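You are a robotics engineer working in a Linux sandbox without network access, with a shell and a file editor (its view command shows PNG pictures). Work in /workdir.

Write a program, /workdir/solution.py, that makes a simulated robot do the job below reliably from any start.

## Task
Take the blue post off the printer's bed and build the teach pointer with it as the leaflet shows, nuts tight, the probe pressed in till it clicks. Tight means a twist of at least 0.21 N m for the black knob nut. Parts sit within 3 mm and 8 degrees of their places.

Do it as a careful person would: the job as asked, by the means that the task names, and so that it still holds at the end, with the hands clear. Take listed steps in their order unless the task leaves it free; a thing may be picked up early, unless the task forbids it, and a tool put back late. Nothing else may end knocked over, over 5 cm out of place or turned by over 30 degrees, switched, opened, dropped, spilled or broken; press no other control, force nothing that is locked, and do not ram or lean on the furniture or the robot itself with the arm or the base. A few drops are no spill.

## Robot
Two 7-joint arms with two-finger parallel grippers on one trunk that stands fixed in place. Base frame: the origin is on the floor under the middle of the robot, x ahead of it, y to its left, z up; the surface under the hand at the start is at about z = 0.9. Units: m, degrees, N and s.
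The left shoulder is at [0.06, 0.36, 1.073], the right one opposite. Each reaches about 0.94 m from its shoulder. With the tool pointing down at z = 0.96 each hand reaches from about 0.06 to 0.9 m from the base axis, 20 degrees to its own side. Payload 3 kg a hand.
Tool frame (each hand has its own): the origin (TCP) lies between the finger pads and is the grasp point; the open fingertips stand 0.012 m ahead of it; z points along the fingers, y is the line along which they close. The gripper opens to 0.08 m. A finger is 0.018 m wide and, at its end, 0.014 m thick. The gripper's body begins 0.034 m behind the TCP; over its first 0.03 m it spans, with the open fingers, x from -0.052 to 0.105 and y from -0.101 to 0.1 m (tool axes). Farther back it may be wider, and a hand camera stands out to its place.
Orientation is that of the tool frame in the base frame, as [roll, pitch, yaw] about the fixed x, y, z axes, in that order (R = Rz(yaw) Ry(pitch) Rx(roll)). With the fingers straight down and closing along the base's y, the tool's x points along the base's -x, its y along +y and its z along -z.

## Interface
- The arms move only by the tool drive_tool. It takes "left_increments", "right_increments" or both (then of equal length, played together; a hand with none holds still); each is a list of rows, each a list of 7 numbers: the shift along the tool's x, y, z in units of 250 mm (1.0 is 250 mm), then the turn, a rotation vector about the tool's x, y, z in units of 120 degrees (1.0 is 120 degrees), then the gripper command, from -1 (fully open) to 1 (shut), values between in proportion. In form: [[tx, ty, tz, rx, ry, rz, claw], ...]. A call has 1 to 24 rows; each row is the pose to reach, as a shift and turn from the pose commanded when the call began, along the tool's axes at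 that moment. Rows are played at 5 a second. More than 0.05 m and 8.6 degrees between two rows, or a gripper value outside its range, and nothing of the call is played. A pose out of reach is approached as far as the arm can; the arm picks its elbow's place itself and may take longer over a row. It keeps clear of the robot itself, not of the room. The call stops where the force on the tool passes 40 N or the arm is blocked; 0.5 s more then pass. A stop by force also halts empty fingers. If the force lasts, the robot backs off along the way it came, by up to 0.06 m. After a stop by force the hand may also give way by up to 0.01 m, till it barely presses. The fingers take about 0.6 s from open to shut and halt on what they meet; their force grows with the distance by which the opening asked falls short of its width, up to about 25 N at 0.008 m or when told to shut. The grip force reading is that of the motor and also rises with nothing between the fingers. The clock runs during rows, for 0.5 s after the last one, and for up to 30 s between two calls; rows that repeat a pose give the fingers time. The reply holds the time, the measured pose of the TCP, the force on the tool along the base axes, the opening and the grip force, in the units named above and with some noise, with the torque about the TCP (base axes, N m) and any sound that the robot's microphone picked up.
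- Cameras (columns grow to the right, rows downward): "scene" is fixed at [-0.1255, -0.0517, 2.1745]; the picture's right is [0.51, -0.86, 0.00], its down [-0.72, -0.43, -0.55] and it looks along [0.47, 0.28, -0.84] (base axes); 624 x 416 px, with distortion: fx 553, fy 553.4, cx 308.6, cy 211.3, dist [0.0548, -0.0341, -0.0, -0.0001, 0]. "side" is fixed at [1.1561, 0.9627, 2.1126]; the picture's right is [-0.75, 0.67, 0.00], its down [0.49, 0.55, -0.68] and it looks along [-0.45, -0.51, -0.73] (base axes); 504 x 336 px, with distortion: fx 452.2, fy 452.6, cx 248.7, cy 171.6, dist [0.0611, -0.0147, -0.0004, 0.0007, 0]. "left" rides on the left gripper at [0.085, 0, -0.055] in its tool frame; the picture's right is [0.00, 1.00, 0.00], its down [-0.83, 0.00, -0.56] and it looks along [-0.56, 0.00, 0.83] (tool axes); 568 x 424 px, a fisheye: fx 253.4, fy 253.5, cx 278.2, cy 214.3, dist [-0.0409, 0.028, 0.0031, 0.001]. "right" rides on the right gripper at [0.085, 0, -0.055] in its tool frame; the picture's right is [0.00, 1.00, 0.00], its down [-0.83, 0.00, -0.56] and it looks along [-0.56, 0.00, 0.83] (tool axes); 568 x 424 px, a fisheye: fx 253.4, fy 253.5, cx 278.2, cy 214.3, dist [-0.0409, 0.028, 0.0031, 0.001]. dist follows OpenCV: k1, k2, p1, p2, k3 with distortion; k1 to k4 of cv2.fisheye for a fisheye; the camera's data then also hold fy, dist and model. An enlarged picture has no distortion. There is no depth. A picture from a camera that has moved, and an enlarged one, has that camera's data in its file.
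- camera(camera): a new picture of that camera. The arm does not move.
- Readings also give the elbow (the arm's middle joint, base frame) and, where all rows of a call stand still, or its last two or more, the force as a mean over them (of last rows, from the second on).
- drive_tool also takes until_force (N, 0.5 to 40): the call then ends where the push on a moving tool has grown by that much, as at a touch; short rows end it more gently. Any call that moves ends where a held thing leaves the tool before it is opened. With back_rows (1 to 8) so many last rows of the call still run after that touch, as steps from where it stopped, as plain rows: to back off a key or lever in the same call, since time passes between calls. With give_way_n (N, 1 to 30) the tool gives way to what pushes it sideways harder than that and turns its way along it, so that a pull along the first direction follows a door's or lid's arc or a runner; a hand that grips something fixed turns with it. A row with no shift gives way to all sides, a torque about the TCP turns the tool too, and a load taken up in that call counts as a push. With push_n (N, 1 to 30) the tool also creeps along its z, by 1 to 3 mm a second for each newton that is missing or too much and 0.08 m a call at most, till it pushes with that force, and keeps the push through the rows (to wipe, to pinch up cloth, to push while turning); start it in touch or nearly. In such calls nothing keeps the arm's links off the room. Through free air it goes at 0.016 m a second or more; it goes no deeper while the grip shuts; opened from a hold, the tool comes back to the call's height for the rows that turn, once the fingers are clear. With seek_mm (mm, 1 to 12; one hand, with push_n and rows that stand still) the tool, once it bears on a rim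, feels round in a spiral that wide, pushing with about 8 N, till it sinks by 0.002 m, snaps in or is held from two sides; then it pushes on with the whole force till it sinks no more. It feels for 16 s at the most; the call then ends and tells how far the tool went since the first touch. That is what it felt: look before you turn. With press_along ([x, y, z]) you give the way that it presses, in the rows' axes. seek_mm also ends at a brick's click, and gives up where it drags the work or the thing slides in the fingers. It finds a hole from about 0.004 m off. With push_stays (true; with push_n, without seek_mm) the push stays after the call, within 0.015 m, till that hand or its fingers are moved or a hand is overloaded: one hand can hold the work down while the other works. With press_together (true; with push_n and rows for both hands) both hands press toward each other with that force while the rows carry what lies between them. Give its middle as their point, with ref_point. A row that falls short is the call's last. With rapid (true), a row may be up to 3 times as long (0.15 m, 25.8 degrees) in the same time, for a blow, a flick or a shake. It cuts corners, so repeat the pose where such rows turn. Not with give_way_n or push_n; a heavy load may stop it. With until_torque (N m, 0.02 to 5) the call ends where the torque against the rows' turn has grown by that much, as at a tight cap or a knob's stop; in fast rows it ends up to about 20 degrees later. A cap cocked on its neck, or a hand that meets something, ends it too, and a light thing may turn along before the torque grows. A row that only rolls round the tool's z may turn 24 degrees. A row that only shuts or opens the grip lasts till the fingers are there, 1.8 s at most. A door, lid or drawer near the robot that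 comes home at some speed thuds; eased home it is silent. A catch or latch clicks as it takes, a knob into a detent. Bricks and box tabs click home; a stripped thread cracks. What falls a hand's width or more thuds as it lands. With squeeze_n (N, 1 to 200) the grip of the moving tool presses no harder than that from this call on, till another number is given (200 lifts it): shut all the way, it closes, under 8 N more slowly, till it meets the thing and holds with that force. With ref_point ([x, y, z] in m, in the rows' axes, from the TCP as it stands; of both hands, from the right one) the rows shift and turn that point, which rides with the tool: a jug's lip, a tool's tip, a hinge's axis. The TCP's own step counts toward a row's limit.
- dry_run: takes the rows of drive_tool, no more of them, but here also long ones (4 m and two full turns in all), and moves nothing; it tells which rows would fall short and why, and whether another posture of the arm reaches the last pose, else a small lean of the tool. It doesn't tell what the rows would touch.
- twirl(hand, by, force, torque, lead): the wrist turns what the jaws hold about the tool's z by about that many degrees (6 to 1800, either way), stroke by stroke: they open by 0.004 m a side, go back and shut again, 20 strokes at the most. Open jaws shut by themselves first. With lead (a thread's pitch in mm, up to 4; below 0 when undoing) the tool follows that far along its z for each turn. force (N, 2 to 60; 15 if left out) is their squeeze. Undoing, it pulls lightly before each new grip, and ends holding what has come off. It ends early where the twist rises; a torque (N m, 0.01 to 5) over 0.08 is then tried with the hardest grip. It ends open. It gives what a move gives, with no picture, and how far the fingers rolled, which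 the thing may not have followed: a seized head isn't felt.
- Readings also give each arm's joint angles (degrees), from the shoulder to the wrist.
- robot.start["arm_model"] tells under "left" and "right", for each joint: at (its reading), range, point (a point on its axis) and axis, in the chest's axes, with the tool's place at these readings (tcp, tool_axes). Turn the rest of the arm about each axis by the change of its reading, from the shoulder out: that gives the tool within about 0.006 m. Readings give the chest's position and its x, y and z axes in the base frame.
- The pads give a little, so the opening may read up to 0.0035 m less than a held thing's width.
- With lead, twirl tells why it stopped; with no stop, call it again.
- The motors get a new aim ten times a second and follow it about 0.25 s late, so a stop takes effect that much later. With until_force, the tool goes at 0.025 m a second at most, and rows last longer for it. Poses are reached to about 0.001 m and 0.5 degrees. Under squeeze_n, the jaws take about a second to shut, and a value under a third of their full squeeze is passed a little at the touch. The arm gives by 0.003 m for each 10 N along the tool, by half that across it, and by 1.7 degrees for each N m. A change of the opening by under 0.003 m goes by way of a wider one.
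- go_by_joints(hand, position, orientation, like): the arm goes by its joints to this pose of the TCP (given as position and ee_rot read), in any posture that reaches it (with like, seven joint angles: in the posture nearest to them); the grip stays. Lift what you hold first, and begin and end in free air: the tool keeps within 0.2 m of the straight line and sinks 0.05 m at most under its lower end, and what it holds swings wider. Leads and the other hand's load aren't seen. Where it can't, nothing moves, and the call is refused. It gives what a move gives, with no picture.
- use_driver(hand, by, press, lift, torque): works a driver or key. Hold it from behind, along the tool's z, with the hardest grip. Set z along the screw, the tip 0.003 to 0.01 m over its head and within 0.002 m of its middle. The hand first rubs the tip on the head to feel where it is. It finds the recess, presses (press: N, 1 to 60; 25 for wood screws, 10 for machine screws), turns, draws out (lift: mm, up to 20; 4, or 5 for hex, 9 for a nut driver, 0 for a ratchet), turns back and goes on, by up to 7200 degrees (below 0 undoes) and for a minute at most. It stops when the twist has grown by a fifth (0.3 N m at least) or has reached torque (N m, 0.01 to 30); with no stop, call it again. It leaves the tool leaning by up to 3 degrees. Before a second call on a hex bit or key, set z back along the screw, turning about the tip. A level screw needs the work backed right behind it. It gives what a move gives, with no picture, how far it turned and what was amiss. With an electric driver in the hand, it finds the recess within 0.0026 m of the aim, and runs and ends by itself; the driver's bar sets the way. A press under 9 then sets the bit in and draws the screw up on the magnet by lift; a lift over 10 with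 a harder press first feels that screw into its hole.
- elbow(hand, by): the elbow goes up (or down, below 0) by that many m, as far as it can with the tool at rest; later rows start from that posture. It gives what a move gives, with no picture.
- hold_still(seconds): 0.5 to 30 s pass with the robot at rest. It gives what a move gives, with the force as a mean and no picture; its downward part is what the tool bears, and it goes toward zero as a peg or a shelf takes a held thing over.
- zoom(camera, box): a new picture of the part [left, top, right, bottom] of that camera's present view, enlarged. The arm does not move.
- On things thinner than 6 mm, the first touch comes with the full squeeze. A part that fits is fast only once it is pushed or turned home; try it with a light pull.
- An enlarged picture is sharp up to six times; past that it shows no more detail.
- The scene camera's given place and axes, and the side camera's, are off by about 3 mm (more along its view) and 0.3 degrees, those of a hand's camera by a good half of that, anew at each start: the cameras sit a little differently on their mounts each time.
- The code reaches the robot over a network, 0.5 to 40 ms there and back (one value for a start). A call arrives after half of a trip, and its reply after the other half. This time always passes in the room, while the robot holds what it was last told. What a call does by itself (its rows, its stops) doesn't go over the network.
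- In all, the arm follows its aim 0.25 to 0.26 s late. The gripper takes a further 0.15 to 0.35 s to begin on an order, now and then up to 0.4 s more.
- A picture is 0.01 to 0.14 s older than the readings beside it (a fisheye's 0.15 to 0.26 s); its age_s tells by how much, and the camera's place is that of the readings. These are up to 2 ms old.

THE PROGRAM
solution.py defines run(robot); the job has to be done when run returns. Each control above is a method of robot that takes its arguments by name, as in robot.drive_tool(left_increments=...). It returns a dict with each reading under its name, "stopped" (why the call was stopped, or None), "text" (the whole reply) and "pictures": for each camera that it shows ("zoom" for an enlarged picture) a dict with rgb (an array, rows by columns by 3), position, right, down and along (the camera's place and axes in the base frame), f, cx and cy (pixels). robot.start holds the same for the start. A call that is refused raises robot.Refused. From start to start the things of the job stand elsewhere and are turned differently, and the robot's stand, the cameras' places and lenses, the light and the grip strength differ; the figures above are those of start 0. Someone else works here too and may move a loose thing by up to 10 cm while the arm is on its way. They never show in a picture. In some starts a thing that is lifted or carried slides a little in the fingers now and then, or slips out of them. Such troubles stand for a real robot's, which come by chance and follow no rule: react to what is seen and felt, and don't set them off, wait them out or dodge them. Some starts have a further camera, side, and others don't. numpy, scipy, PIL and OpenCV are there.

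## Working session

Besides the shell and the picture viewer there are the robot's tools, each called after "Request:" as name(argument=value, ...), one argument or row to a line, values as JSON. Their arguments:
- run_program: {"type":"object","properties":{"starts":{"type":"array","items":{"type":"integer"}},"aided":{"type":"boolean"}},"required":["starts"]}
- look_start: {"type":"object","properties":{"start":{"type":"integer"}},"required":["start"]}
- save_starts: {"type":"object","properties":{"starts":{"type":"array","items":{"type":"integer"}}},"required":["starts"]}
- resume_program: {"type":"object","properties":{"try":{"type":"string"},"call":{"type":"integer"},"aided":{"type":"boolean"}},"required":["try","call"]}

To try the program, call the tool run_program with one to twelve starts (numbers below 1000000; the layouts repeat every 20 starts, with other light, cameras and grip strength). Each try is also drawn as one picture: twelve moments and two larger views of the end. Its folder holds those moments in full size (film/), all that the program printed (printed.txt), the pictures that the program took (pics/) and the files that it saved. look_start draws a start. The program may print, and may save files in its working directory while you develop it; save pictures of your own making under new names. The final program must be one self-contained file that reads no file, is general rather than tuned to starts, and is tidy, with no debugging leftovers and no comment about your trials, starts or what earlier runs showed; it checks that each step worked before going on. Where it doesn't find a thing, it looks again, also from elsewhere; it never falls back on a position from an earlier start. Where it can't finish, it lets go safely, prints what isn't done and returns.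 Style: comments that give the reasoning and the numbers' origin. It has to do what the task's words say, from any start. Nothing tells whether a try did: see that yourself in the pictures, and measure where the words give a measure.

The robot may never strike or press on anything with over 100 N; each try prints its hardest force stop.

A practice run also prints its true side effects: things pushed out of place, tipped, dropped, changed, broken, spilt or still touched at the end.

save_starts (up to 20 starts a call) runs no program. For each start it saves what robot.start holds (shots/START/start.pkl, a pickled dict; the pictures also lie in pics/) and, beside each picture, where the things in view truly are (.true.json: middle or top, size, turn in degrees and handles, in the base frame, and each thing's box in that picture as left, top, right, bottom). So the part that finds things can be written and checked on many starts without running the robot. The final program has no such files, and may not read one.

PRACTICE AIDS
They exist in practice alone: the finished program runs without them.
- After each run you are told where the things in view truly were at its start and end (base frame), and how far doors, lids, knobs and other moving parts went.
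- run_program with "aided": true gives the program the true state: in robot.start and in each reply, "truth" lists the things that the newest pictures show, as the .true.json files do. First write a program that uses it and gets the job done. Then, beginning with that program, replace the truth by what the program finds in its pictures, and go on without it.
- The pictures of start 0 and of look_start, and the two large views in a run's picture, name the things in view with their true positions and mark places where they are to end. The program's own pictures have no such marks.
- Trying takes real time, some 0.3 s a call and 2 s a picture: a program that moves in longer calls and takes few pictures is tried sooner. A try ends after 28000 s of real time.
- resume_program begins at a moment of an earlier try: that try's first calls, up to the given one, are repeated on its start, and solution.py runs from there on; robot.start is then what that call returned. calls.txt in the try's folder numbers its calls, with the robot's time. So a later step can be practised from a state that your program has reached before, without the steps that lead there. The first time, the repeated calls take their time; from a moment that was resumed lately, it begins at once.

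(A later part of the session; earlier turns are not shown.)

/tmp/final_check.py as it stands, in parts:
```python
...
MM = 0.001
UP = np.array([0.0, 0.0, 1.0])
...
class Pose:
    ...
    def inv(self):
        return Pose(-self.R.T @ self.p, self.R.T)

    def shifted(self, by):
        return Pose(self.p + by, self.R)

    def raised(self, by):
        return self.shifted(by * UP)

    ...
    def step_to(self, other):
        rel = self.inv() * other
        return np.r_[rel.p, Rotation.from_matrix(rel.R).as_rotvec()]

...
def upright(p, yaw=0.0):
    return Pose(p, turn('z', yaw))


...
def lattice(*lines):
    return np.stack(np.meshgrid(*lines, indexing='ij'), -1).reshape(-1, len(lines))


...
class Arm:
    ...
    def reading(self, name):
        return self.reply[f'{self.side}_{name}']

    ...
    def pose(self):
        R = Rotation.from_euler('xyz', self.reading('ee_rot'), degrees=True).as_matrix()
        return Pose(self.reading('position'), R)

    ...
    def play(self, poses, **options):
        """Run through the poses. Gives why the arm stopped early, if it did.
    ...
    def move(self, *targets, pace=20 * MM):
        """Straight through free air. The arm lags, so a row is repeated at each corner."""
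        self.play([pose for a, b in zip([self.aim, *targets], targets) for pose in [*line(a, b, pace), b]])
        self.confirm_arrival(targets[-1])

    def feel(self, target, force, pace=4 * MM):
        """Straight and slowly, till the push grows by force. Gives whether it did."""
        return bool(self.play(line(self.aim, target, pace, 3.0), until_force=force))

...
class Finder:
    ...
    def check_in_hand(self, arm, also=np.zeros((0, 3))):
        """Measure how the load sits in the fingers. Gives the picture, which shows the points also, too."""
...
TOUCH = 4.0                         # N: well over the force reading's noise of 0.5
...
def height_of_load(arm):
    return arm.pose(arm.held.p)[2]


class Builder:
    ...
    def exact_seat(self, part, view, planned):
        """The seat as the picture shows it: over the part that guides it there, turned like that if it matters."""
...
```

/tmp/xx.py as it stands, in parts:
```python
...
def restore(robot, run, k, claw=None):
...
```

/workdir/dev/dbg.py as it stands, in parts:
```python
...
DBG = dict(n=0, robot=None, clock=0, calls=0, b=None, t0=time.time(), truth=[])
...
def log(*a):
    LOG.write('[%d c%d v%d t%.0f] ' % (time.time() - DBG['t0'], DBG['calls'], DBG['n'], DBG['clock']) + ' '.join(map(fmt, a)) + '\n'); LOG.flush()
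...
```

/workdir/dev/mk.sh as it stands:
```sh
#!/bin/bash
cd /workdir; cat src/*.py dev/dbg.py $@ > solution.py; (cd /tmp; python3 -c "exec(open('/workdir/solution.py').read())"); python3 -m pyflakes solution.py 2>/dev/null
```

```bash
cd /workdir && ls runs | tail -30 && for r in runs/043_*; do echo == $r; grep -n -A7 "put yoke True" $r/log.txt | cut -c1-200 | grep -v "^--" | head -12; done | head -150
```

```text
038_start12
039_start12
040_start100
040_start101
040_start102
040_start103
040_start104
040_start105
040_start106
040_start109
040_start110
040_start113
040_start114
040_start119
041_start102
042_start102
043_start120
043_start121
043_start122
043_start127
043_start128
043_start131
043_start132
043_start135
043_start136
043_start137
043_start138
043_start139
044_start128
045_start128
== runs/043_start120
50:[591 c167 v37 t291] put yoke True r c0.7 (0 -66 74) yaw90 lean12 q[54, -12, 0, 131, 9, 52, -41]
51-[603 c172 v38 t299] in hand yoke 0.948 (0.6 -1.2 185.6 y0.1 t0.1) [ 0.02  0.2  -0.15 -0.08 -0.02  0.07]
52-[603 c172 v38 t299] seat 0.598 (350.0 129.9 904.0 y-0.2 t0.0)
53-[620 c176 v38 t314] lowered yoke 0.245 [0.2 0.1 0.6]
54-[626 c180 v39 t319] seated yoke 0.938 (-0.3 0.8 68.0 y-0.0 t0.1)
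55-[636 c180 v39 t319] pick knob nut True r c3.7 (73 -278 17) yaw90 lean20 q[25, -16, 0, 156, 32, 36, -91]
56-[647 c185 v40 t332] hover knob nut 0.737 (72.6 -275.7 -4.0 y0.0 t0.0) [-0.25 -0.12  0.  ]
57-[656 c192 v41 t341] in hand knob nut 0.775 (71.8 -275.6 10.0 y0.0 t0.1) [-0.34  0.65 -0.22  0.1   0.09  0.03]
== runs/043_start121
60:[660 c201 v39 t382] put yoke True r c2.3 (0 -66 75) yaw91 lean8 q[40, -30, 1, 146, 8, 59, -53]
61-[676 c207 v40 t393] in hand yoke 0.954 (0.3 5.6 183.4 y179.6 t1.3) [-0.45 -4.96 -1.45  1.19  0.06 -0.62]
62-[676 c207 v40 t393] seat 0.852 (350.2 -19.7 904.0 y-0.1 t0.0)
63-[682 c210 v41 t396] in hand yoke 0.964 (0.5 0.6 184.7 y179.6 t0.2) [-0.02 -0.18 -0.04 -0.   -0.01 -0.04]
64-[682 c210 v41 t396] seat 0.819 (349.9 -19.6 904.0 y0.1 t0.0)
65-[702 c214 v41 t411] lowered yoke 0.176 [ 0.  -0.2 -0.3]
66-[709 c218 v42 t416] seated yoke 0.928 (0.1 0.1 68.1 y179.9 t0.1)
67-[722 c218 v42 t416] pick knob nut True l c3.4 (69 -323 17) yaw-120 lean20 q[58, 44, 1, 72, 21, 56, -72]
== runs/043_start122
51:[542 c170 v34 t302] put yoke True r c1.0 (0 -66 75) yaw91 lean12 q[31, -29, -1, 146, 12, 58, -67]
52-[554 c175 v35 t312] in hand yoke 0.971 (0.4 0.7 184.3 y179.9 t0.6) [ 0.05 -0.52 -0.46  0.28  0.02  0.  ]
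53-[554 c175 v35 t312] seat 0.635 (400.1 -70.1 904.0 y-0.1 t0.0)
54-[571 c179 v35 t327] lowered yoke -0.101 [-0.5  0.4 -0.2]
55-[576 c183 v36 t332] seated yoke 0.908 (-0.0 0.0 68.1 y179.9 t0.1)
56-[593 c183 v36 t332] pick knob nut True l c2.8 (108 -63 19) yaw15 lean-33 q[38, 42, 0, 72, 26, 87, 47]
57-[620 c193 v37 t363] hover knob nut 0.731 (104.2 -64.6 -4.0 y0.0 t0.0) [-0.39 -0.18  0.  ]
58-[632 c200 v38 t372] in hand knob nut 0.664 (102.7 -65.2 12.4 y-0.0 t2.1) [-1.99 -0.54  2.72 -0.62  2.   -0.  ]
== runs/043_start127
59:[752 c215 v52 t397] put yoke True r c1.5 (-1 -67 75) yaw89 lean8 q[50, -17, 0, 135, 6, 56, -42]
60-[770 c221 v53 t408] in hand yoke 0.939 (-0.2 0.6 184.8 y178.9 t0.2) [-0.04 -0.23 -0.38  0.22  0.03 -0.05]
61-[770 c221 v53 t408] seat 0.862 (349.8 80.1 904.0 y-0.1 t0.0)
62-[785 c225 v53 t424] lowered yoke -0.077 [ 0.  -0.2  0. ]
63-[793 c229 v54 t429] seated yoke 0.956 (0.4 -0.1 68.1 y179.8 t0.1)
64-[808 c238 v56 t440] measured knob nut 0.770 (76.7 -15.4 -0.6 y-0.0 t0.9)
65-[813 c238 v56 t440] pick knob nut True r c4.0 (83 -12 22) yaw-150 lean20 q[47, 23, 0, 100, 6, 76, -166]
66-[823 c243 v57 t450] hover knob nut 0.780 (76.9 -15.0 0.0 y-0.0 t0.0) [0.32 0.35 0.  ]
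== runs/043_start128
50:[562 c178 v37 t303] put yoke True r c0.7 (-0 -68 75) yaw89 lean12 q[31, 2, 0, 114, 12, 58, -65]
51-[574 c183 v38 t312] in hand yoke 0.947 (0.5 -0.3 183.6 y179.5 t0.3) [-0.04  0.34 -0.1   0.16  0.04 -0.04]
52-[574 c183 v38 t312] seat 0.819 (550.4 30.0 904.0 y-0.1 t0.0)
53-[593 c187 v38 t327] lowered yoke 0.564 [-0.5 -0.4  0.1]
54-[600 c191 v39 t332] seated yoke 0.925 (0.0 0.1 68.3 y-179.9 t0.2)
55-[610 c191 v39 t332] pick knob nut True r c2.8 (58 -296 17) yaw90 lean20 q[4, 9, 0, 125, 27, 48, -105]
56-[621 c196 v40 t345] hover knob nut 0.793 (57.5 -293.2 -4.0 y-0.0 t0.0) [-0.17 -0.2   0.  ]
57-[632 c203 v41 t354] in hand knob nut 0.678 (57.5 -293.7 9.7 y-0.0 t0.2) [ 0.16  0.14  0.2   0.18 -0.06 -0.01]
== runs/043_start131
44:[539 c149 v34 t271] put yoke True l c1.6 (-0 66 75) yaw-90 lean8 q[40, -19, 0, 137, 8, 57, -53]
45-[553 c154 v35 t279] in hand yoke 0.915 (0.1 -6.8 170.4 y0.2 t12.6) [  0.35  -5.52 -14.43  12.6   -0.07   0.19]
46-[553 c154 v35 t279] seat 0.814 (399.9 -20.0 904.0 y-0.1 t0.0)
47-[559 c157 v36 t283] in hand yoke 0.897 (1.7 -0.4 184.7 y-0.0 t0.1) [ 0.08  0.43  0.06  0.01 -0.01  0.05]
48-[559 c157 v36 t283] seat 0.814 (399.8 -19.7 904.0 y-0.2 t0.0)
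49-[576 c161 v36 t296] lowered yoke 16.133 [ 0.  -0.2  0.3]
50-[581 c163 v37 t297] in hand yoke 0.948 (0.9 3.5 85.1 y0.0 t0.4) [ 0.01  3.27  0.94 -0.44 -0.02  0.01]
51-[594 c164 v37 t304]   ! drive_tool stopped in row 2 (left hand): it sank and bears again, or is held from two sides; the commanded pose is now the measured one [] None
== runs/043_start132
45:[565 c158 v36 t283] put yoke True r c0.9 (1 -66 75) yaw91 lean12 q[45, -25, 1, 143, 10, 54, -51]
46-[582 c164 v37 t293] in hand yoke 0.943 (0.3 1.2 185.1 y-179.5 t0.3) [ 0.02 -0.86 -0.48  0.14 -0.02 -0.06]
47-[582 c164 v37 t293] seat 0.681 (349.8 30.0 904.0 y0.2 t0.0)
48-[598 c168 v37 t307] lowered yoke 15.635 [ 0.3  0.4 -0.4]
49-[600 c170 v38 t308] in hand yoke 0.916 (-0.0 -0.3 85.3 y-179.5 t1.3) [ 0.02  1.42  1.94 -1.34  0.03  0.04]
50-[638 c171 v38 t327]   ! drive_tool stopped in row 2 (right hand): the held thing left the tool; the commanded pose is now the measured one [] None
51-[641 c172 v38 t329] PRINT Trouble: the yoke slipped out of the fingers
52-[657 c180 v40 t343] stand 0.415 (0.2 1.5 0.0 y-1.0 t0.0)
== runs/043_start135
59:[680 c203 v41 t353] put yoke True r c0.7 (0 -67 75) yaw90 lean12 q[54, -12, 0, 131, 9, 52, -41]
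60-[697 c208 v42 t363] in hand yoke 0.941 (0.2 -0.0 184.8 y0.1 t0.1) [ 0.05  0.14 -0.11 -0.04 -0.02 -0.05]
61-[697 c208 v42 t363] seat 0.879 (350.4 130.1 904.0 y-0.1 t0.0)
62-[714 c212 v42 t378] lowered yoke 0.076 [ 0.6 -0.3  0.3]
63-[720 c216 v43 t383] seated yoke 0.938 (0.2 0.4 68.2 y-0.2 t0.1)
64-[730 c216 v43 t383] pick knob nut True r c4.0 (3 -285 17) yaw90 lean20 q[-8, -35, 39, 165, 56, 50, -103]
65-[743 c222 v44 t398] hover knob nut 0.782 (2.7 -283.1 -4.0 y0.0 t0.0) [-0.26 -0.51  0.  ]
66-[755 c229 v45 t406] in hand knob nut 0.754 (2.7 -283.1 10.8 y-0.0 t0.1) [ 0.24  0.    0.07  0.12  0.01 -0.03]
== runs/043_start136
50:[615 c198 v41 t338] put yoke True l c1.4 (0 66 74) yaw-90 lean12 q[34, -39, -2, 153, 11, 60, -63]
51-[630 c204 v42 t347] in hand yoke 0.956 (-1.6 -0.9 185.4 y180.0 t0.1) [ 0.04  0.73 -0.39 -0.14 -0.   -0.04]
52-[631 c204 v42 t347] seat 0.789 (349.3 79.5 904.0 y-0.5 t0.0)
53-[646 c208 v42 t361] lowered yoke 15.225 [0.9 0.2 0.2]
54-[650 c210 v43 t362] in hand yoke 0.933 (-0.6 0.1 83.9 y179.6 t0.1) [-0.15 -0.34  0.47  0.28 -0.01  0.15]
55-[678 c211 v43 t376]   ! drive_tool stopped in row 2 (left hand): the held thing left the tool; the commanded pose is now the measured one [] None
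56-[680 c212 v43 t378] PRINT Trouble: the yoke slipped out of the fingers
57-[695 c219 v45 t391] stand 0.392 (-1.6 0.4 0.0 y2.6 t0.0)
== runs/043_start137
59:[826 c233 v53 t447] put yoke True r c1.1 (1 -67 75) yaw91 lean12 q[41, -32, -1, 148, 10, 56, -56]
60-[840 c238 v54 t456] in hand yoke 0.940 (-0.9 1.8 183.4 y-178.6 t1.3) [ 1.17 -2.02 -1.14  1.04  0.22  1.08]
61-[840 c238 v54 t456] seat 0.631 (350.0 -20.3 904.0 y-0.1 t0.0)
62-[859 c242 v54 t472] lowered yoke -0.064 [0.4 0.2 0.6]
63-[866 c246 v55 t476] seated yoke 0.940 (-0.1 0.3 68.0 y-179.8 t0.2)
64-[874 c246 v55 t476] pick knob nut True l c5.2 (-2 -247 24) yaw90 lean20 q[48, 56, 40, 54, -36, 99, -190]
65-[891 c257 v56 t502] hover knob nut 0.726 (-3.1 -244.5 0.0 y-0.0 t0.0) [-1.06 -0.12  0.  ]
66-[900 c264 v57 t510] in hand knob nut 0.687 (-3.7 -240.8 16.9 y0.1 t0.5) [-0.41  3.33 -0.4   0.45  0.18  0.11]
== runs/043_start138
55:[753 c199 v44 t340] put yoke True r c0.8 (1 -66 75) yaw91 lean12 q[31, 3, 0, 113, 12, 59, -66]
56-[766 c204 v45 t349] in hand yoke 0.949 (0.3 0.3 183.6 y0.2 t0.3) [-0.    0.13 -0.19 -0.12  0.01  0.01]
57-[766 c204 v45 t349] seat 0.752 (549.5 29.7 904.0 y0.4 t0.0)
58-[782 c208 v45 t364] lowered yoke 0.144 [-0.5  0.5  1.1]
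59-[788 c212 v46 t369] seated yoke 0.937 (-0.3 -0.3 68.3 y0.2 t0.2)
60-[796 c212 v46 t369] pick knob nut True r c2.7 (110 -256 20) yaw150 lean20 q[8, 29, 0, 92, 12, 76, -147]
61-[809 c217 v47 t383] hover knob nut 0.803 (106.5 -253.9 -4.0 y-0.0 t0.0) [-0.07  0.01  0.  ]
62-[819 c224 v48 t392] in hand knob nut 0.659 (106.3 -254.0 9.5 y0.1 t0.3) [-0.74 -0.15 -0.13  0.19  0.22  0.1 ]
== runs/043_start139
48:[544 c158 v37 t273] put yoke True l c0.9 (0 67 74) yaw-90 lean9 q[26, -2, 0, 118, 10, 60, -69]
49-[562 c163 v38 t284] in hand yoke 0.949 (0.1 -0.5 183.2 y-0.5 t1.0) [ 0.   -0.44 -1.02  0.89 -0.02 -0.06]
50-[563 c163 v38 t284] seat 0.905 (550.1 30.2 904.0 y-0.3 t0.0)
51-[583 c167 v38 t299] lowered yoke 0.457 [-0.3  0.5  0.2]
52-[590 c171 v39 t304] seated yoke 0.909 (-0.0 -0.4 68.3 y-0.5 t0.1)
53-[598 c171 v39 t304] pick knob nut True r c3.4 (27 -278 17) yaw90 lean20 q[6, 4, 0, 131, 28, 46, -104]
54-[612 c179 v40 t322] hover knob nut 0.713 (26.5 -275.9 -4.0 y0.0 t0.0) [-0.44 -0.52  0.  ]
55-[621 c186 v41 t331] in hand knob nut 0.785 (26.3 -275.4 9.6 y-0.0 t0.1) [ 0.11  0.24 -0.04  0.1  -0.02 -0.01]
```

```bash
cd /workdir && cat src/70_find.py
```

```text
# ---------------------------------------------------------------- finding things

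FLAT = spread(8, 8, 0, 0, 0, 5)                 # for what stands flat on a known floor
ON_FLOOR = spread(5, 5, 1, 3, 3, 20)            # for a part at rest, seen from one side
ANYHOW = spread(5, 5, 5, 12, 12, 20)            # for a part seen from two sides
IN_HAND = spread(2, 1, 2, 2, 8, 2)              # along the tool's axes: it can slide and turn between the pads
ON_STUD = spread(3, 3, 0.3)
ON_SEAT = spread(0.7, 0.7, 0.7, 1, 1, 2)
CAMERA_AIM = spread(0, 0, 0, 0.3, 0.3, 0.3)     # the task says by how much a camera may sit askew
GOOD, SOUND, FAIR = 0.55, 0.43, 0.35            # shares of a thing's edges that match the pictures


def likeness(part, view, point):
    """How much each pixel looks like the part. A grey one has to stand out from the floor as well."""
    return np.float32(part.coloured(view.hsv) * (view.stands_out(point) if isinstance(part.colour, tuple) else 1))


def colour_match(part, pose, views, others, around=True):
    """1 where all that the part would cover in the pictures has its colour, and a band round that is unlike it."""
    sums = np.zeros((2, 2))
    for view in views:
        inner, near, far = (view.covered([(part.solid, pose)], margin * MM) for margin in (0, 2, 7))
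        inner &= ~view.covered(others, 2 * MM, np.linalg.norm(pose(part.solid.middle) - view.eye))
        band = far & ~near & ~view.covered(others, 2 * MM)
        sums += [(part.coloured(view.hsv)[inner].sum(), inner.sum()),
                 (likeness(part, view, pose.p)[band].sum(), band.sum())]
    inside, outside = sums[:, 0] / np.maximum(sums[:, 1], 30)
    return min(inside / 0.7, 1) * min(1.25 - outside * around, 1)


def spin_of_post(pose, views, others):
    """By how many degrees the post is turned from that pose, if clearly so.

    The mouths of its pin holes have too few edges to stand out from the printed layers, but they are dark spots
    on the cone, 24 degrees wide. The darkness is lopsided by up to 6 degrees, as the light falls.
    """
    def mean(values, first, last):
        return np.mean([np.roll(values, -k) for k in range(first, last + 1)], 0)

    circles = pose(np.array([on_cone(ring(PIN_CIRCLE + off, 360, phase=PIN_BEARING)) for off in (0, -2.5, 2.5)]) * MM)
    spots = np.zeros(120)
    for view in views:
        light = np.log(sample(view.hsv, view.project(circles))[..., 2] + 0.01).mean(0)
        darker = np.minimum(mean(light, -21, -15), mean(light, 15, 21)) - mean(light, -7, 7)
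        shown = mean(view.shows(circles[0], [(POST, pose), *others]), -21, 21) == 1
        spots += (np.maximum(darker, 0) * shown).reshape(3, 120).sum(0)
    spin = wrap(int(spots.argmax()), 120)
    return spin if spots.max() > 0.25 and abs(spin) > 6 else 0


def every_way_up(part, middle):
    """Poses round a middle, some 20 degrees apart."""
    turns = [turn('z', yaw) @ turn('y', tilt) @ turn('z', spin)
             for tilt in range(0, 91 if part.solid is YOKE else 181, 18)
             for yaw in np.linspace(0, 360, int(19 * np.sin(np.radians(tilt))) + 1, endpoint=False)
             for spin in (range(0, 180, 18) if part.solid is YOKE else [0])]
    return [Pose(middle - R @ part.solid.skin.mean(0), R) for R in turns]


class Finder:
    def __init__(self, crew):
        self.crew, self.bench = crew, crew.bench
        self.decoys = []            # (solid, place) of what looked like a part from afar and was none

    def bring_camera(self, points, earlier, distance, elevations=(55, 70, 40, 85, 25), apart=45, arms=None):
        """Go to where little is in the way of the points, apart (degrees) from the earlier views. Gives the arm."""
        middle = bounds(points).mean(0)
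        radius = min(np.linalg.norm(points - middle, axis=1).max(), 45 * MM)

        def options(distance, apart, space):
            arm = space.arm
            for (rank, elevation), yaw in itertools.product(enumerate(elevations), range(0, 360, 30)):
                tool = arm.viewpoint(middle, distance, yaw, elevation)
                sight = unit(tool(arm.mount.p) - middle)
                if all(angle_between(sight, view.eye - middle) >= apart for view in earlier):
                    ray = middle + np.outer(np.linspace(radius + 15 * MM, distance, 20), sight)
                    clear = space.tree.query(ray)[0].min()
                    hidden = hand_hides(tool.inv()(points), arm.mount.p, arm.opening).mean()
                    yield 0.25 * rank + 5 * max(1 - clear / radius, 0) + 8 * hidden, [(tool, arm.opening)]

        for least, farther in itertools.product((apart, apart / 3), (1, 1.2, 1.45)):
            way = self.crew.easiest(functools.partial(options, farther * distance, least), ROOM_TO_LOOK, arms)
            if way:
                self.crew.travel(way)
                way.arm.settle()
                return way.arm
        raise NoView(f'no camera gets a view of {np.round(middle, 2)}')

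    def look_at(self, points, *where, **how):
        return self.bring_camera(points, *where, **how).zoom(points)

    # ------------------------------------------------------------ the fixtures and the cameras

    def find_bench(self):
        """From over the table's near edge one picture shows the tray, the stand, the leaflet and the printer."""
        bench, (left, right) = self.bench, self.crew.arms
        for arm in (right, left):
            arm.move(tool_pose((0.36, arm.aim.p[1], TABLE + 0.43)), pace=30 * MM)
        right.move(self.crew.waiting_place(right), pace=40 * MM)
        for x, y in [(0.36, 0.05), (0.4, -0.1), (0.4, 0.2), (0.3, 0.0)]:
            left.move(tool_pose((x, y, TABLE + 0.38)), pace=30 * MM)
            left.settle()
            views = [left.look()]
            self.centre_on_fingers(views[0])

            def near(solid, place, reach, step):
                starts = [place.spun(yaw) for yaw in range(-20, 21, 4)]
                return best_fit(views, solid, starts, reach, step, FLAT, tries=3)

            shares = np.zeros(4)
            shares[0], bench.tray = near(TRAY, upright((0.45, 0, TABLE)), 0.2, 8 * MM)
            shares[1], bench.stand = near(STAND, bench.tray.raised(TRAY_FLOOR * MM), 0.04, 3 * MM)
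            shares[2], bench.leaflet = near(LEAFLET, bench.tray * Pose((0, 0.32, 0)), 0.06, 4 * MM)
            shares[3], bench.bed = near(BED, bench.tray * Pose((0.36, 0, 0)), 0.06, 4 * MM)
            log('bench', shares, bench.tray, bench.stand, bench.leaflet, bench.bed)
            if shares.min() > 0.2 and shares[1] > GOOD:
                self.crew.working = Way(0, left, [(left.aim, left.opening)], left.joints)
                return
        raise Trouble('the tray, the stand, the leaflet or the printer was not found')

    def centre_on_fingers(self, view):
        """Correct the camera's place on the hand by where it sees its own open fingers."""
        share, pose = best_fit([view], SEAMS, [view.tool], 6 * MM, 1.5 * MM, spread(5, 5, 5), axes=view.tool.R)
        if share > GOOD:
            view.arm.mount = pose.inv() * view.tool * view.arm.mount

    def calibrate(self, arm):
        """Correct the camera's aim, too: seen from two sides, the stand has to come out at the same place."""
        bench, views = self.bench, []
        for _ in range(2):
            views.append(self.look_at(bench.stand(STAND.corners), views, 0.24, (55, 65, 45), apart=55, arms=[arm]))
        fingers = arm.look()
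        for _ in range(3):
            self.centre_on_fingers(fingers)
            share, bench.stand = fit(views, STAND, bench.stand, FLAT, 4 * MM, mount_unsure=CAMERA_AIM)
        log('calibrated', arm.side, share, bench.stand, arm.mount)
        if share < FAIR:
            raise Trouble('the stand does not look as it should')

    def measure_tray(self, views):
        """The rim's many close lines leave a fit unsure by 3 mm, so the stand tells more, if it is in its place."""
        bench = self.bench
        by_stand = bench.stand * Pose(-np.array([*STAND_PLACE, TRAY_FLOOR]) * MM)
        share, by_stand = fit(views, TRAY, by_stand, spread(0.05, 0.05, 0, 0, 0, 0.01))
        free_share, free = fit(views, TRAY, bench.tray, FLAT, 6 * MM)
        bench.tray = by_stand if share > 0.6 * free_share and np.linalg.norm(free.p - by_stand.p) < 8 * MM else free
        log('tray', share, free_share, bench.tray)

    def find_post_on_bed(self, post):
        """Gives whether it is there."""
        bench, views = self.bench, []
        for distance in (0.36, 0.3, 0.33, 0.3):
            volume = bench.bed(lattice([-85, 85], [-85, 85], [BED_TOP, BED_TOP + 140]) * MM)
            views.append(self.look_at(volume, views[-1:], distance, (35, 25, 45), apart=20))
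            starts = [bench.bed.spun(yaw) for yaw in (-6, -3, 0, 3, 6)]
            bench.bed = best_fit(views, BED, starts, 0.03, 3 * MM, FLAT)[1]
            spots = bench.bed(at_height(lattice([-48, 0, 48], [-48, 0, 48]), BED_TOP) * MM)
            share, pose = self.match(post, views, [upright(spot) for spot in spots], 27 * MM, spread(5, 5, 0.5))
            if share < SOUND:
                lying = [post.resting(spot, yaw, post.rests[1]) for spot in spots for yaw in range(0, 360, 15)]
                share, pose = self.match(post, views, lying, 27 * MM, ON_FLOOR, tries=5)
            log('bed', bench.bed, share, pose)
            if share > SOUND and len(views) > 1:
                post.pose, post.doubtful = self.spin(post, views, pose)[1], False
                return True
        return False

    # ------------------------------------------------------------ matching a part

    def match(self, part, views, starts, reach, unsure, step=3 * MM, tries=2, axes=np.eye(3)):
        """The best fit of a part at rest: (share, pose). A wrong colour or an impossible pose cuts the share down."""
        others = self.bench.things(part)
        found = [(share * (1 if self.bench.can_rest(part, pose) else 0.3), pose)
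                 for share, pose in fits(views, part.solid, starts, reach, step, unsure, others, axes, tries=tries)]
        share, pose = max(found, key=lambda item: item[0])
        spin = part.solid is POST and spin_of_post(pose, views, others)
        if spin:
            log('respun', spin)
            pose = fit(views, POST, pose.spun(spin), unsure, 2 * MM, others, axes)[1]
        return share * colour_match(part, pose, views, others), pose

    def spin(self, part, views, pose):
        """Find how a part that is nearly round is turned about its axis."""
        starts = [pose.spun(spin) for spin in range(0, part.period, 6)]
        return self.match(part, views, starts, 1.5 * MM, spread(1, 1, 0.5, 0.5, 0.5, 5), 1.5 * MM, 4, pose.R)

    def settled(self, part, pose):
        """A part that is all but flat on the floor is flat on it."""
        middle = pose(part.solid.middle)
        for tilt, up in ((0, UP), (180, -UP)):
            R = swing(pose.axis, up) @ pose.R
            flat = part.solid.standing(np.r_[middle[:2], self.bench.floor(middle)], R)
            if abs(pose.tilt - tilt) < 4.5 and abs(flat(part.solid.middle)[2] - middle[2]) < 1.8 * MM:
                return flat
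        return pose

    # ------------------------------------------------------------ from afar

    def survey(self, earlier=()):
        """Pictures from high up that cover the tray and the table round it; from other sides than earlier ones."""
        views = []
        for y in (0.23, 0.03, -0.17, -0.37):
            tile = lattice(np.linspace(-0.105, 0.105, 5), np.linspace(-0.115, 0.115, 5), [0])
            tiles = [self.bench.tray(tile + (x, y, 0)) for x in (-0.045, 0.135)]
            arm = self.bring_camera(np.vstack(tiles), earlier[len(views):][:1], 0.3, (73, 62, 85), apart=25)
            views += [arm.zoom(tile, 0) for tile in tiles]
        return views

    def spots(self, part, views):
        """Places on the floor where the pictures show something new that is like the part: (how much so, place)."""
        step, bench = 5 * MM, self.bench
        xs, ys = np.arange(-0.16, 0.26, step), np.arange(-0.47, 0.36, step)
        cells = bench.tray(at_height(lattice(xs, ys), 14 * MM))
        seen, alike, edged = np.zeros((3, len(cells)))

        def blurred(values):
            sigma = 0.4 * part.solid.radius / step
            return cv2.GaussianBlur(values.reshape(len(xs), len(ys), -1), (0, 0), sigma).reshape(values.shape)

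        for view in views:
            shown = view.shows(cells) & bench.in_the_open(cells, view.eye)
            u, v = np.round(view.project(cells[shown])).astype(int).T
            free = ~view.covered(bench.things(part), 3 * MM)[v, u]
            seen[shown] += free
            alike[shown] += free * likeness(part, view, bench.tray.p)[v, u]
            edges = np.zeros((len(cells), 12))
            edges[shown] = (free * view.response(step * view.pixels_per_metre(bench.tray.p))[:, v, u]).T
            edged += np.sort(blurred(edges), 1)[:, :6].mean(1)
        heat = blurred(alike / np.maximum(seen, 1)) * self.nearness(part, cells)
        if isinstance(part.colour, tuple):
            # Much is grey. Unlike a strip of table or a shadow, a part has edges in all directions.
            heat *= np.sqrt(edged / np.maximum(blurred(seen), 0.5))
        spots = []
        while len(spots) < 7 and heat.max() > 0.04:
            spot = cells[heat.argmax()]
            spots.append((heat.max(), np.r_[spot[:2], bench.floor(spot)]))
            heat[np.linalg.norm(cells - spot, axis=1) < part.solid.radius + 12 * MM] = 0
        return [(value / spots[0][0], spot) for value, spot in spots]

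    def nearness(self, part, points):
        """How likely places are for a part: less so away from the tray, and not at all where a decoy is."""
        outside = np.maximum(np.abs(self.bench.tray.inv()(points)[..., :2]) - np.array(TRAY_INSIDE) * MM, 0)
        likely = np.exp(-(outside ** 2).sum(-1) / 0.2 ** 2)
        for solid, place in self.decoys:
            if solid is part.solid:
                likely = likely * (np.linalg.norm((points - place)[..., :2], axis=-1) > 20 * MM)
        return likely

    def hints(self, part):
        """Where the part is kept on the tray, and where it would be had it fallen toward its seat."""
        homes = {YOKE: [(*np.mean(YOKE_RESTS, 0), REST_TOP)], PROBE: [(*PROBE_CUP, TRAY_FLOOR)]}.get(part.solid, [])
        return ([self.bench.tray * Pose(np.array(home) * MM) for home in homes]
                + [seat.raised(up) for seat in self.bench.seats(part) for up in (0, 8 * MM) if part is self.bench.due])

    def candidates(self, part, views):
        """What may be the part in the survey's pictures: (score, pose), best first."""
        found = [self.match(part, views, [hint], 6 * MM, ON_FLOOR, 2 * MM) for hint in self.hints(part)]
        spots = self.spots(part, views)
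        for tilts, (heat, spot) in itertools.product([part.rests[:1], part.rests[1:]], spots):
            if max([score for score, _ in found], default=0) > GOOD:
                break
            seeing = [view for view in views if view.shows(spot[None]).all()]
            headings = range(0, 180, 10) if part.solid is YOKE else [0]
            starts = [part.resting(spot, yaw, tilt) for tilt in tilts
                      for yaw in (range(0, 360, 20) if tilt % 180 else headings)]
            if starts and seeing:
                share, pose = self.match(part, seeing, starts, 0.6 * part.solid.radius + 12 * MM, ON_FLOOR, tries=3)
                if 15 < part.period != 180:
                    share, pose = self.spin(part, seeing, pose)
                likely = self.nearness(part, pose(part.solid.middle)) * heat ** 0.5 * (1 if pose.tilt < 20 else 0.85)
                found.append((share * likely, pose))
        return sorted([item for item in found if item[0] > 0.15], key=lambda item: -item[0])

    def take_stock(self, views, *without):
        """Bring the places of the loose parts up to date; those with a colour of their own first."""
        loose = [part for part in self.bench.parts if part not in (*without, *self.bench.built)]
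        for part in sorted(loose, key=lambda part: (isinstance(part.colour, tuple), -part.solid.radius)):
            known, part.pose = part.pose, None
            if known and self.match(part, views, [known], 0, spread(1, 1, 1))[0] > FAIR:
                part.pose = known
                continue
            score, pose = (self.candidates(part, views) or [(0, None)])[0]
            # It may merely be hidden, so a known place is given up only for a clear find elsewhere.
            stays = known and score < (FAIR if part.doubtful else GOOD)
            part.pose = known if stays else pose and self.settled(part, pose)
            part.doubtful = score < GOOD or pose.tilt > 4.5
            log('stock', part.name, score, part.pose)

    # ------------------------------------------------------------ from close by

    def measure(self, part, guess, trusted):
        """Look from two sides at where the part seems to be. Gives whether it is there, and if so keeps its pose."""
        part.pose, views = guess, []
        try:
            for _ in range(2):
                views.append(self.look_at(guess(part.solid.corners), views, 0.17 + part.solid.radius))
        except NoView:
            return False
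        finally:
            part.pose = None
        step = max(part.solid.radius / 12, 2 * MM)
        share, pose = self.match(part, views, [guess], 4 * step, ANYHOW, step)
        if share < GOOD or not trusted:
            starts = every_way_up(part, self.middle_of_colour(part, views, guess))
            other = self.match(part, views, starts, 3 * step, ANYHOW, step, 8)
            share, pose = max((share, pose), other, key=lambda found: found[0])
            if 15 < part.period != 180:
                share, pose = self.spin(part, views, pose)
        log('measured', part.name, share, pose)
        if share > SOUND:
            part.pose, part.doubtful = self.settled(part, pose), False
        return share > SOUND

    def middle_of_colour(self, part, views, guess):
        """The middle of the space near the guess in which all the views show something like the part."""
        middle, radius = guess(part.solid.middle), part.solid.radius
        cells = middle + lattice(*[np.linspace(-1.5, 1.5, 25) * radius] * 3)
        weight = np.exp(-((cells - middle) ** 2).sum(1) / (1.5 * radius) ** 2) * (cells[:, 2] > TABLE)
        for view in views:
            weight *= sample(likeness(part, view, middle)[..., None], view.project(cells))[:, 0] ** 2 + 1e-4
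        return weight @ cells / weight.sum()

    def locate(self, part):
        """Find the part: on its seat, where it is thought to be, else anywhere on the bench."""
        guess = part.pose
        for seat in self.bench.seats(part) if part is self.bench.due else ():
            if not guess or np.linalg.norm((guess.p - seat.p)[:2]) < 10 * MM:
                part.pose = guess or seat
                if self.confirm_seated(part):
                    return
        part.pose = guess
        if guess and self.measure(part, guess, True):
            return
        views = []
        for _ in range(2):
            views = self.survey(views)
            self.take_stock(views, part)
            for _, pose in self.candidates(part, views)[:3]:
                place = pose(part.solid.middle)
                if self.nearness(part, place) and self.measure(part, pose, False):
                    return
                self.decoys.append((part.solid, place))
        self.decoys.clear()
        raise Trouble(f'the {part.name} was not found')

    def check_from_hover(self, part, arm, unsure=None):
        """Measure the part once more, with the hand just short of it."""
        arm.settle()
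        flat = min(part.pose.tilt, 180 - part.pose.tilt) < 0.01
        unsure = unsure if unsure is not None else FLAT if flat else ON_FLOOR
        share, pose = self.match(part, [arm.zoom(part.pose(part.solid.corners))], [part.pose], 8 * MM, unsure, 2 * MM)
        log('hover', part.name, share, pose, (pose.p - part.pose.p) / MM)
        if share < FAIR:
            part.doubtful = True
            raise Trouble(f'the {part.name} is not where it was')
        part.pose = pose

    def check_in_hand(self, arm, also=np.zeros((0, 3))):
        """Measure how the load sits in the fingers. Gives the picture, which shows the points also, too."""
        arm.settle()
        part, tool = arm.load, arm.pose
        view = arm.zoom(np.vstack([tool(arm.held(part.solid.corners)), also]), 4 * MM)
        pads, expected, things = tool * Pose(PAD.mean(0)), tool * arm.held, self.bench.things()

        def near(starts, reach, step, tries):
            return fits([view], part.solid, starts, reach, step, IN_HAND, things, tool.R, pads.p, tries)

        (share, pose), = near([expected], 3 * MM, 1.5 * MM, 1)
        if share < GOOD or part.solid in (POST, YOKE):      # long edges match even after a slide along them
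            swung = [pads * Pose(R=turn('y', angle)) * pads.inv() * expected for angle in range(-96, 97, 4)]
            slid = [expected.raised(-down * MM) for down in range(6, 25, 6)]
            other = max(near(swung, 10 * MM, 2 * MM, 5) + near(slid, 3 * MM, 1.5 * MM, 4), key=lambda found: found[0])
            # Another pose has to match clearly better than the one expected.
            share, pose = other if other[0] > share + 0.05 else (share, pose)
        log('in hand', part.name, share, pose, arm.held.step_to(tool.inv() * pose) * [1e3, 1e3, 1e3, 57, 57, 57])
        if share < FAIR:
            raise Trouble(f'the {part.name} is not to be made out in the fingers')
        arm.held = tool.inv() * pose
        return view

    # ------------------------------------------------------------ what is built

    def shows_seated(self, part, views):
        """Whether the pictures show the part on its seat. Its guide centres it, so only its height is in doubt."""
        bench, before = self.bench, part.pose
        seat = min(bench.seats(part), key=lambda seat: np.linalg.norm(seat.p - before.p))
        starts = [before, upright(np.r_[seat.p[:2], before.p[2] if part.solid is NUT else seat.p[2]], before.yaw)]
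        share, part.pose = max((fit(views, part.solid, start, ON_SEAT, 3 * MM, bench.things(part)) for start in starts),
                               key=lambda found: found[0])
        share *= colour_match(part, part.pose, views, bench.things(part), around=False)
        log('seated', part.name, share, part.pose)
        seated = share > FAIR and bench.seat_of(part) is not None
        part.pose, part.doubtful = upright(starts[1].p, part.pose.yaw) if seated else before, not seated
        return seated

    def confirm_seated(self, part):
        """The same from up to three sides."""
        views = []
        for _ in range(3):
            views.append(self.look_at(part.pose(part.solid.corners), views, 0.17 + part.solid.radius, (40, 55, 25, 70)))
            if self.shows_seated(part, views[-2:]):
                return True
        return False

    def check_assembly(self):
        """Measure the stand anew, and take from the list of built parts those last ones that are not on their seats."""
        bench, views = self.bench, []
        for _ in range(2):
            views.append(self.look_at(bench.stand(STAND.corners), views, 0.24, (45, 55, 35, 65)))
        for wide in (1, 3):
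            share, pose = best_fit(views, STAND, [bench.stand.spun(yaw) for yaw in range(-12 * wide, 12 * wide + 1, 3)],
                                   18 * MM * wide, 3 * MM, FLAT, bench.things()[3:], tries=2 * wide)
            log('stand', share, pose)
            if share > FAIR:
                bench.move_stand(pose)
                break
        else:
            raise Trouble('the stand is not to be made out')
        while bench.built and not self.confirm_seated(bench.built[-1]):
            bench.built.pop().doubtful = True
```

```bash
cd /workdir && cat dev/res.py && sed -n 195,216p runs/043_start136/calls.txt | cut -c1-170 && grep -n "class Part" -A48 src/50_room.py
```

```text
# ---- resuming: rebuild the program's knowledge from an earlier try's pickles
def restore(robot, run, k, claw=None):
    import glob
    n = int(run.split('start')[1]) % 20
    now, spy = robot.start, Spy(robot)
    spy.start = pickle.load(open(f'/workdir/shots/{n}/start.pkl', 'rb'))
    b = Builder(spy); B = b.bench
    ds = [pickle.load(open(f'/workdir/runs/{run}/v{i:03d}.pkl', 'rb')) for i in range(1, k + 1)]
    d = ds[-1]
    B.tray, B.stand, B.leaflet, B.bed = [p and Pose(*p) for p in d['bench']]
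    for p, x in zip(B.parts, d['parts']):
        p.pose = x and Pose(*x); p.doubtful = not x
    for a in b.crew.arms:
        a.reply = now; a.aim = a.pose
        own = [x for x in ds if x['side'] == a.side]
        a.mount = Pose(*own[-1]['mount'])
        a.claw = 1 - 2 * a.opening / WIDEST
        if a.side == d['side']:
            b.crew.working = Way(0, a, [(a.aim, a.opening)], a.joints); arm = a
            if d['load'] is not None:
                a.load, a.held, a.width, a.claw = B.parts[d['load']], Pose(*d['held']), a.opening + MM, 1.0
    return b, arm
def truth(name):
    return [(np.round((np.array(t['centre']) - DBG['b'].stand.p) * 1000), t['yaw'], t['tilt']) for t in DBG['truth'] if name in t['name']]
def guarded(f):
    def run(robot):
        try: f(robot)
        except Exception:
            import traceback; log(traceback.format_exc()); _print(traceback.format_exc()[-900:])
    return run
195 335.2 s drive_tool
196 336.9 s drive_tool
197 337.9 s hold_still
198 337.9 s zoom
199 340.0 s drive_tool
200 342.3 s go_by_joints
201 344.5 s go_by_joints
202 346.4 s drive_tool
203 347.4 s hold_still
204 347.4 s zoom
205 349.0 s drive_tool
206 354.3 s drive_tool
207 359.6 s drive_tool
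208 361.0 s drive_tool
209 362.0 s hold_still
210 362.0 s zoom
211 376.0 s drive_tool
212 377.7 s drive_tool
213 379.7 s drive_tool
214 382.3 s go_by_joints
215 383.3 s hold_still
216 383.3 s zoom
41:class Part:
42-    """A part of the kit.
43-
44-    seats: where it belongs in the stand's frame (mm). base: the part that guides it there (None: the stand).
45-    entry: how far it goes on to that (mm), stiff: how much of this takes a twist or a push.
46-    guided: no higher than this over its seat, the part is past the rim of what guides it.
47-    period: the turn after which it looks the same (15 stands for round). rests: the tilts at which it can lie still.
48-    colour: its hue in degrees, or for a grey one its range of brightness.
49-    """
50-
51-    def __init__(self, name, solid, colour, grips, seats, base, entry, stiff=0, period=15, rests=(0, 90, 180)):
52-        self.name, self.solid, self.colour, self.base = name, solid, colour, base
53-        self.grips = self.seat_grips = grips
54-        self.seats, self.entry, self.stiff = np.array(seats) * MM, entry * MM, stiff * MM
55-        self.guided = self.stiff + SEATED if stiff else self.entry - 3.5 * MM
56-        self.period, self.rests = period, rests
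57-        self.pose, self.doubtful = None, True               # doubtful: to be looked at before anything else
58-        self.twist, self.tries = 0.0, 0                     # of a nut
59-        self.spins = [0] if solid is YOKE else range(0, period, 15)         # all others can be gripped all round
60-
61-    def alike(self, pose, spins=(0,)):
62-        """The pose spun by each of the spins, and all poses in which the part looks the same as in those."""
63-        return [pose.spun(spin + again) for spin in spins for again in range(0, 360, self.period)]
64-
65-    def coloured(self, hsv):
66-        """Which pixels could be the part's. The margins allow for a camera's colour cast."""
67-        hue, saturation, value = np.moveaxis(hsv, -1, 0)
68-        if isinstance(self.colour, tuple):
69-            return (saturation < 0.3) & (value >= self.colour[0]) & (value <= self.colour[1])
70-        return (np.abs(wrap(hue - self.colour)) < 11) & (saturation > 0.35)
71-
72-    def resting(self, at, yaw, tilt):
73-        """Its pose on the floor, with its middle over the point at."""
74-        return self.solid.standing(at, turn('z', yaw) @ turn('y', tilt))
75-
76-
77-def kit():
78-    """The parts in the leaflet's order."""
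79-    # Where the tray's rim leaves no room beside the adapter, the fingertips take two of its pins instead.
80-    by_two_pins = []
81-    for flip, lean in itertools.product((0, 180), (0, 10, -10)):
82-        tips = tool_pose(np.r_[PINS[1:].mean(0), 12.8 + 0.17 * abs(lean)] * MM, PIN_BEARING + flip, lean)
83-        by_two_pins.append(Grip(1.5 + 0.03 * abs(lean), tips.backed(12 * MM), 48.5 * MM, 120))
84-    adapter = Part('pin adapter', ADAPTER, 22, grips_across(ADAPTER, 60, (0, 11.5), (6, 9)) + by_two_pins,
85-                   [(0, 0, 26)], None, 6, period=360)
86-    post = Part('blue post', POST, 197, grips_across(POST, 32, (52, 134), (115, 96, 68)),
87-                [(0, 0, 38)], adapter, 9.5, period=120, rests=(0, 98))
88-    # The yoke goes down over the whole post, so for that it is held by one end, the hand leaning away.
89-    by_the_end = [Grip(cost, tool_pose(np.array([0, 66, 5]) * MM, -90, lean).backed(2 * MM), 27 * MM)
```

```bash
cd /workdir && cat > /tmp/x.py <<'EOF'

@guarded
def run(robot):
    b, arm = restore(robot, '043_start136', 42)
    B = b.bench; B.built = B.parts[:2]
    part = arm.load
    level = B.stand.p[2] + 68*MM
    def T(): log('truth', [(t['name'], t['centre'], t['yaw'], t['tilt']) for t in DBG['truth'] if 'yoke' in t['name'] or 'stand' in t['name'] or 'adapter' in t['name']])
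    def centre():
        planned = upright([*B.stand.p[:2], level], 180 + B.stand.yaw)
        around = planned.p + lattice([-1, 1], [-1, 1], [-1, 0]) * 25 * MM
        for _ in range(2):
            view = b.finder.check_in_hand(arm, around); T()
            seat = b.exact_seat(part, view, planned)
            arm.feel(seat.raised(21*MM) * arm.held.inv(), TOUCH)
    arm.feel(arm.aim.raised(level + 21*MM - height_of_load(arm)), TOUCH, 4*MM)
    for off in [(0, 0), (1.5, 0), (0, 1.5), (-1.5, 0), (0, -1.5)]:
        centre()
        over = arm.aim
        arm.move(over.shifted(np.r_[off, 0]*MM))
        t = arm.feel(arm.aim.raised(-10*MM), 0.6*TOUCH, 1*MM)
        log('OFF', off, t, (height_of_load(arm) - level)/MM, arm.force, arm.reading('torque'))
        if t:
            for k in range(2):
                before = arm.pose
                arm.play([arm.aim]*8, push_n=3, give_way_n=1, press_along=(arm.aim.R.T @ -UP).tolist())
                arm.aim = arm.pose
                log('  gave', (arm.pose.p - before.p)/MM, before.step_to(arm.pose)[3:]*57, (height_of_load(arm) - level)/MM, arm.force, arm.reply['stopped'])
                if height_of_load(arm) - level < 12*MM: break
            b.finder.check_in_hand(arm); T()
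        arm.feel(arm.aim.raised(level + 23*MM - height_of_load(arm)), 3*TOUCH, 2*MM)
EOF
cat dev/res.py /tmp/x.py > /tmp/xx.py; sh dev/mk.sh /tmp/xx.py
```

```text
(no output)
```

Request:
resume_program(
  try="043_start136",
  call=205,
  aided=true,
)

```text
start 136: the program ran to its end; ended at 431 s after 65 calls; force stops 0; side effects: tp yoke is still touched; picture: runs/046_start136/film.png
truly, at the start (base frame, m): blue printed part middle [0.696, 0.087, 1.058], turned -90.0 degrees; pin adapter middle [0.29, 0.304, 0.915], turned 28.0 degrees; clamp yoke middle [0.385, 0.24, 0.919], turned -90.0 degrees; grip collar middle [0.296, -0.247, 0.926], turned -9.0 degrees; nose cap middle [0.281, 0.22, 0.923], turned 21.0 degrees; tip guard middle [0.457, -0.027, 0.923], turned -31.0 degrees; black knob nut middle [0.445, -0.188, 0.911], turned -161.0 degrees; black knob nut middle [0.252, -0.144, 0.913], turned -18.0 degrees; steel probe middle [0.38, -0.125, 0.93], turned -90.0 degrees; stop key middle [0.604, -0.193, 1.061], slid to -0.0 (shut 0.0, open 0.003); feed key middle [0.604, -0.193, 1.03], slid to -0.0 (shut 0.0, open 0.003); print key middle [0.604, -0.157, 1.061], slid to -0.0 (shut 0.0, open 0.003); home key middle [0.604, -0.193, 0.999], slid to -0.0 (shut 0.0, open 0.003); bench scale tare button middle [0.649, -0.405, 0.919], slid to -0.0 (shut 0.0, open 0.002); bench scale middle [0.735, -0.35, 0.909], turned -90.0 degrees; heat key middle [0.604, -0.157, 1.03], slid to -0.0 (shut 0.0, open 0.003)
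truly, at the end (base frame, m): blue printed part middle [0.35, 0.08, 1.011], turned 150.0 degrees; pin adapter middle [0.35, 0.08, 0.941], turned -90.0 degrees; clamp yoke middle [0.349, 0.077, 0.998], turned 90.0 degrees; grip collar middle [0.296, -0.247, 0.926], turned -9.0 degrees; nose cap middle [0.281, 0.22, 0.923], turned 21.0 degrees; tip guard middle [0.457, -0.027, 0.923], turned -31.0 degrees; black knob nut middle [0.445, -0.188, 0.911], turned -161.0 degrees; black knob nut middle [0.252, -0.144, 0.913], turned -18.0 degrees; steel probe middle [0.38, -0.125, 0.93], turned -90.0 degrees; flange stand middle [0.35, 0.08, 0.946], turned -90.0 degrees; pointer kit tray middle [0.34, 0.08, 0.907], turned -90.0 degrees; hex key middle [0.5, 0.19, 0.902], turned -78.0 degrees; pliers middle [0.523, -0.04, 0.908], turned 82.0 degrees; printed test cube middle [0.535, 0.36, 0.91], turned 21.0 degrees; print bed middle [0.695, 0.085, 0.98], slid to 0.17 (shut 0.0, open 0.17); printed gear middle [0.5, 0.45, 0.908], turned -90.0 degrees
truly, parts that move: stop key slides from 0 (shut) to 3 (open) mm: -0 at the start, -0 to -0 on the way, -0 at the end; feed key slides from 0 (shut) to 3 (open) mm: -0 at the start, -0 to -0 on the way, -0 at the end; print key slides from 0 (shut) to 3 (open) mm: -0 at the start, -0 to -0 on the way, -0 at the end; home key slides from 0 (shut) to 3 (open) mm: -0 at the start, -0 to -0 on the way, -0 at the end; bench scale tare button slides from 0 (shut) to 2 (open) mm: -0 at the start, -0 to -0 on the way, -0 at the end; heat key slides from 0 (shut) to 3 (open) mm: -0 at the start, -0 to -0 on the way, -0 at the end; head cable chain slides from 0 (shut) to 55 (open) mm: 0 at the start, 0 to 0 on the way, 0 at the end; printer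 gantry slides from 0 (shut) to 168 (open) mm: 0 at the start, 0 to 0 on the way, 0 at the end
```

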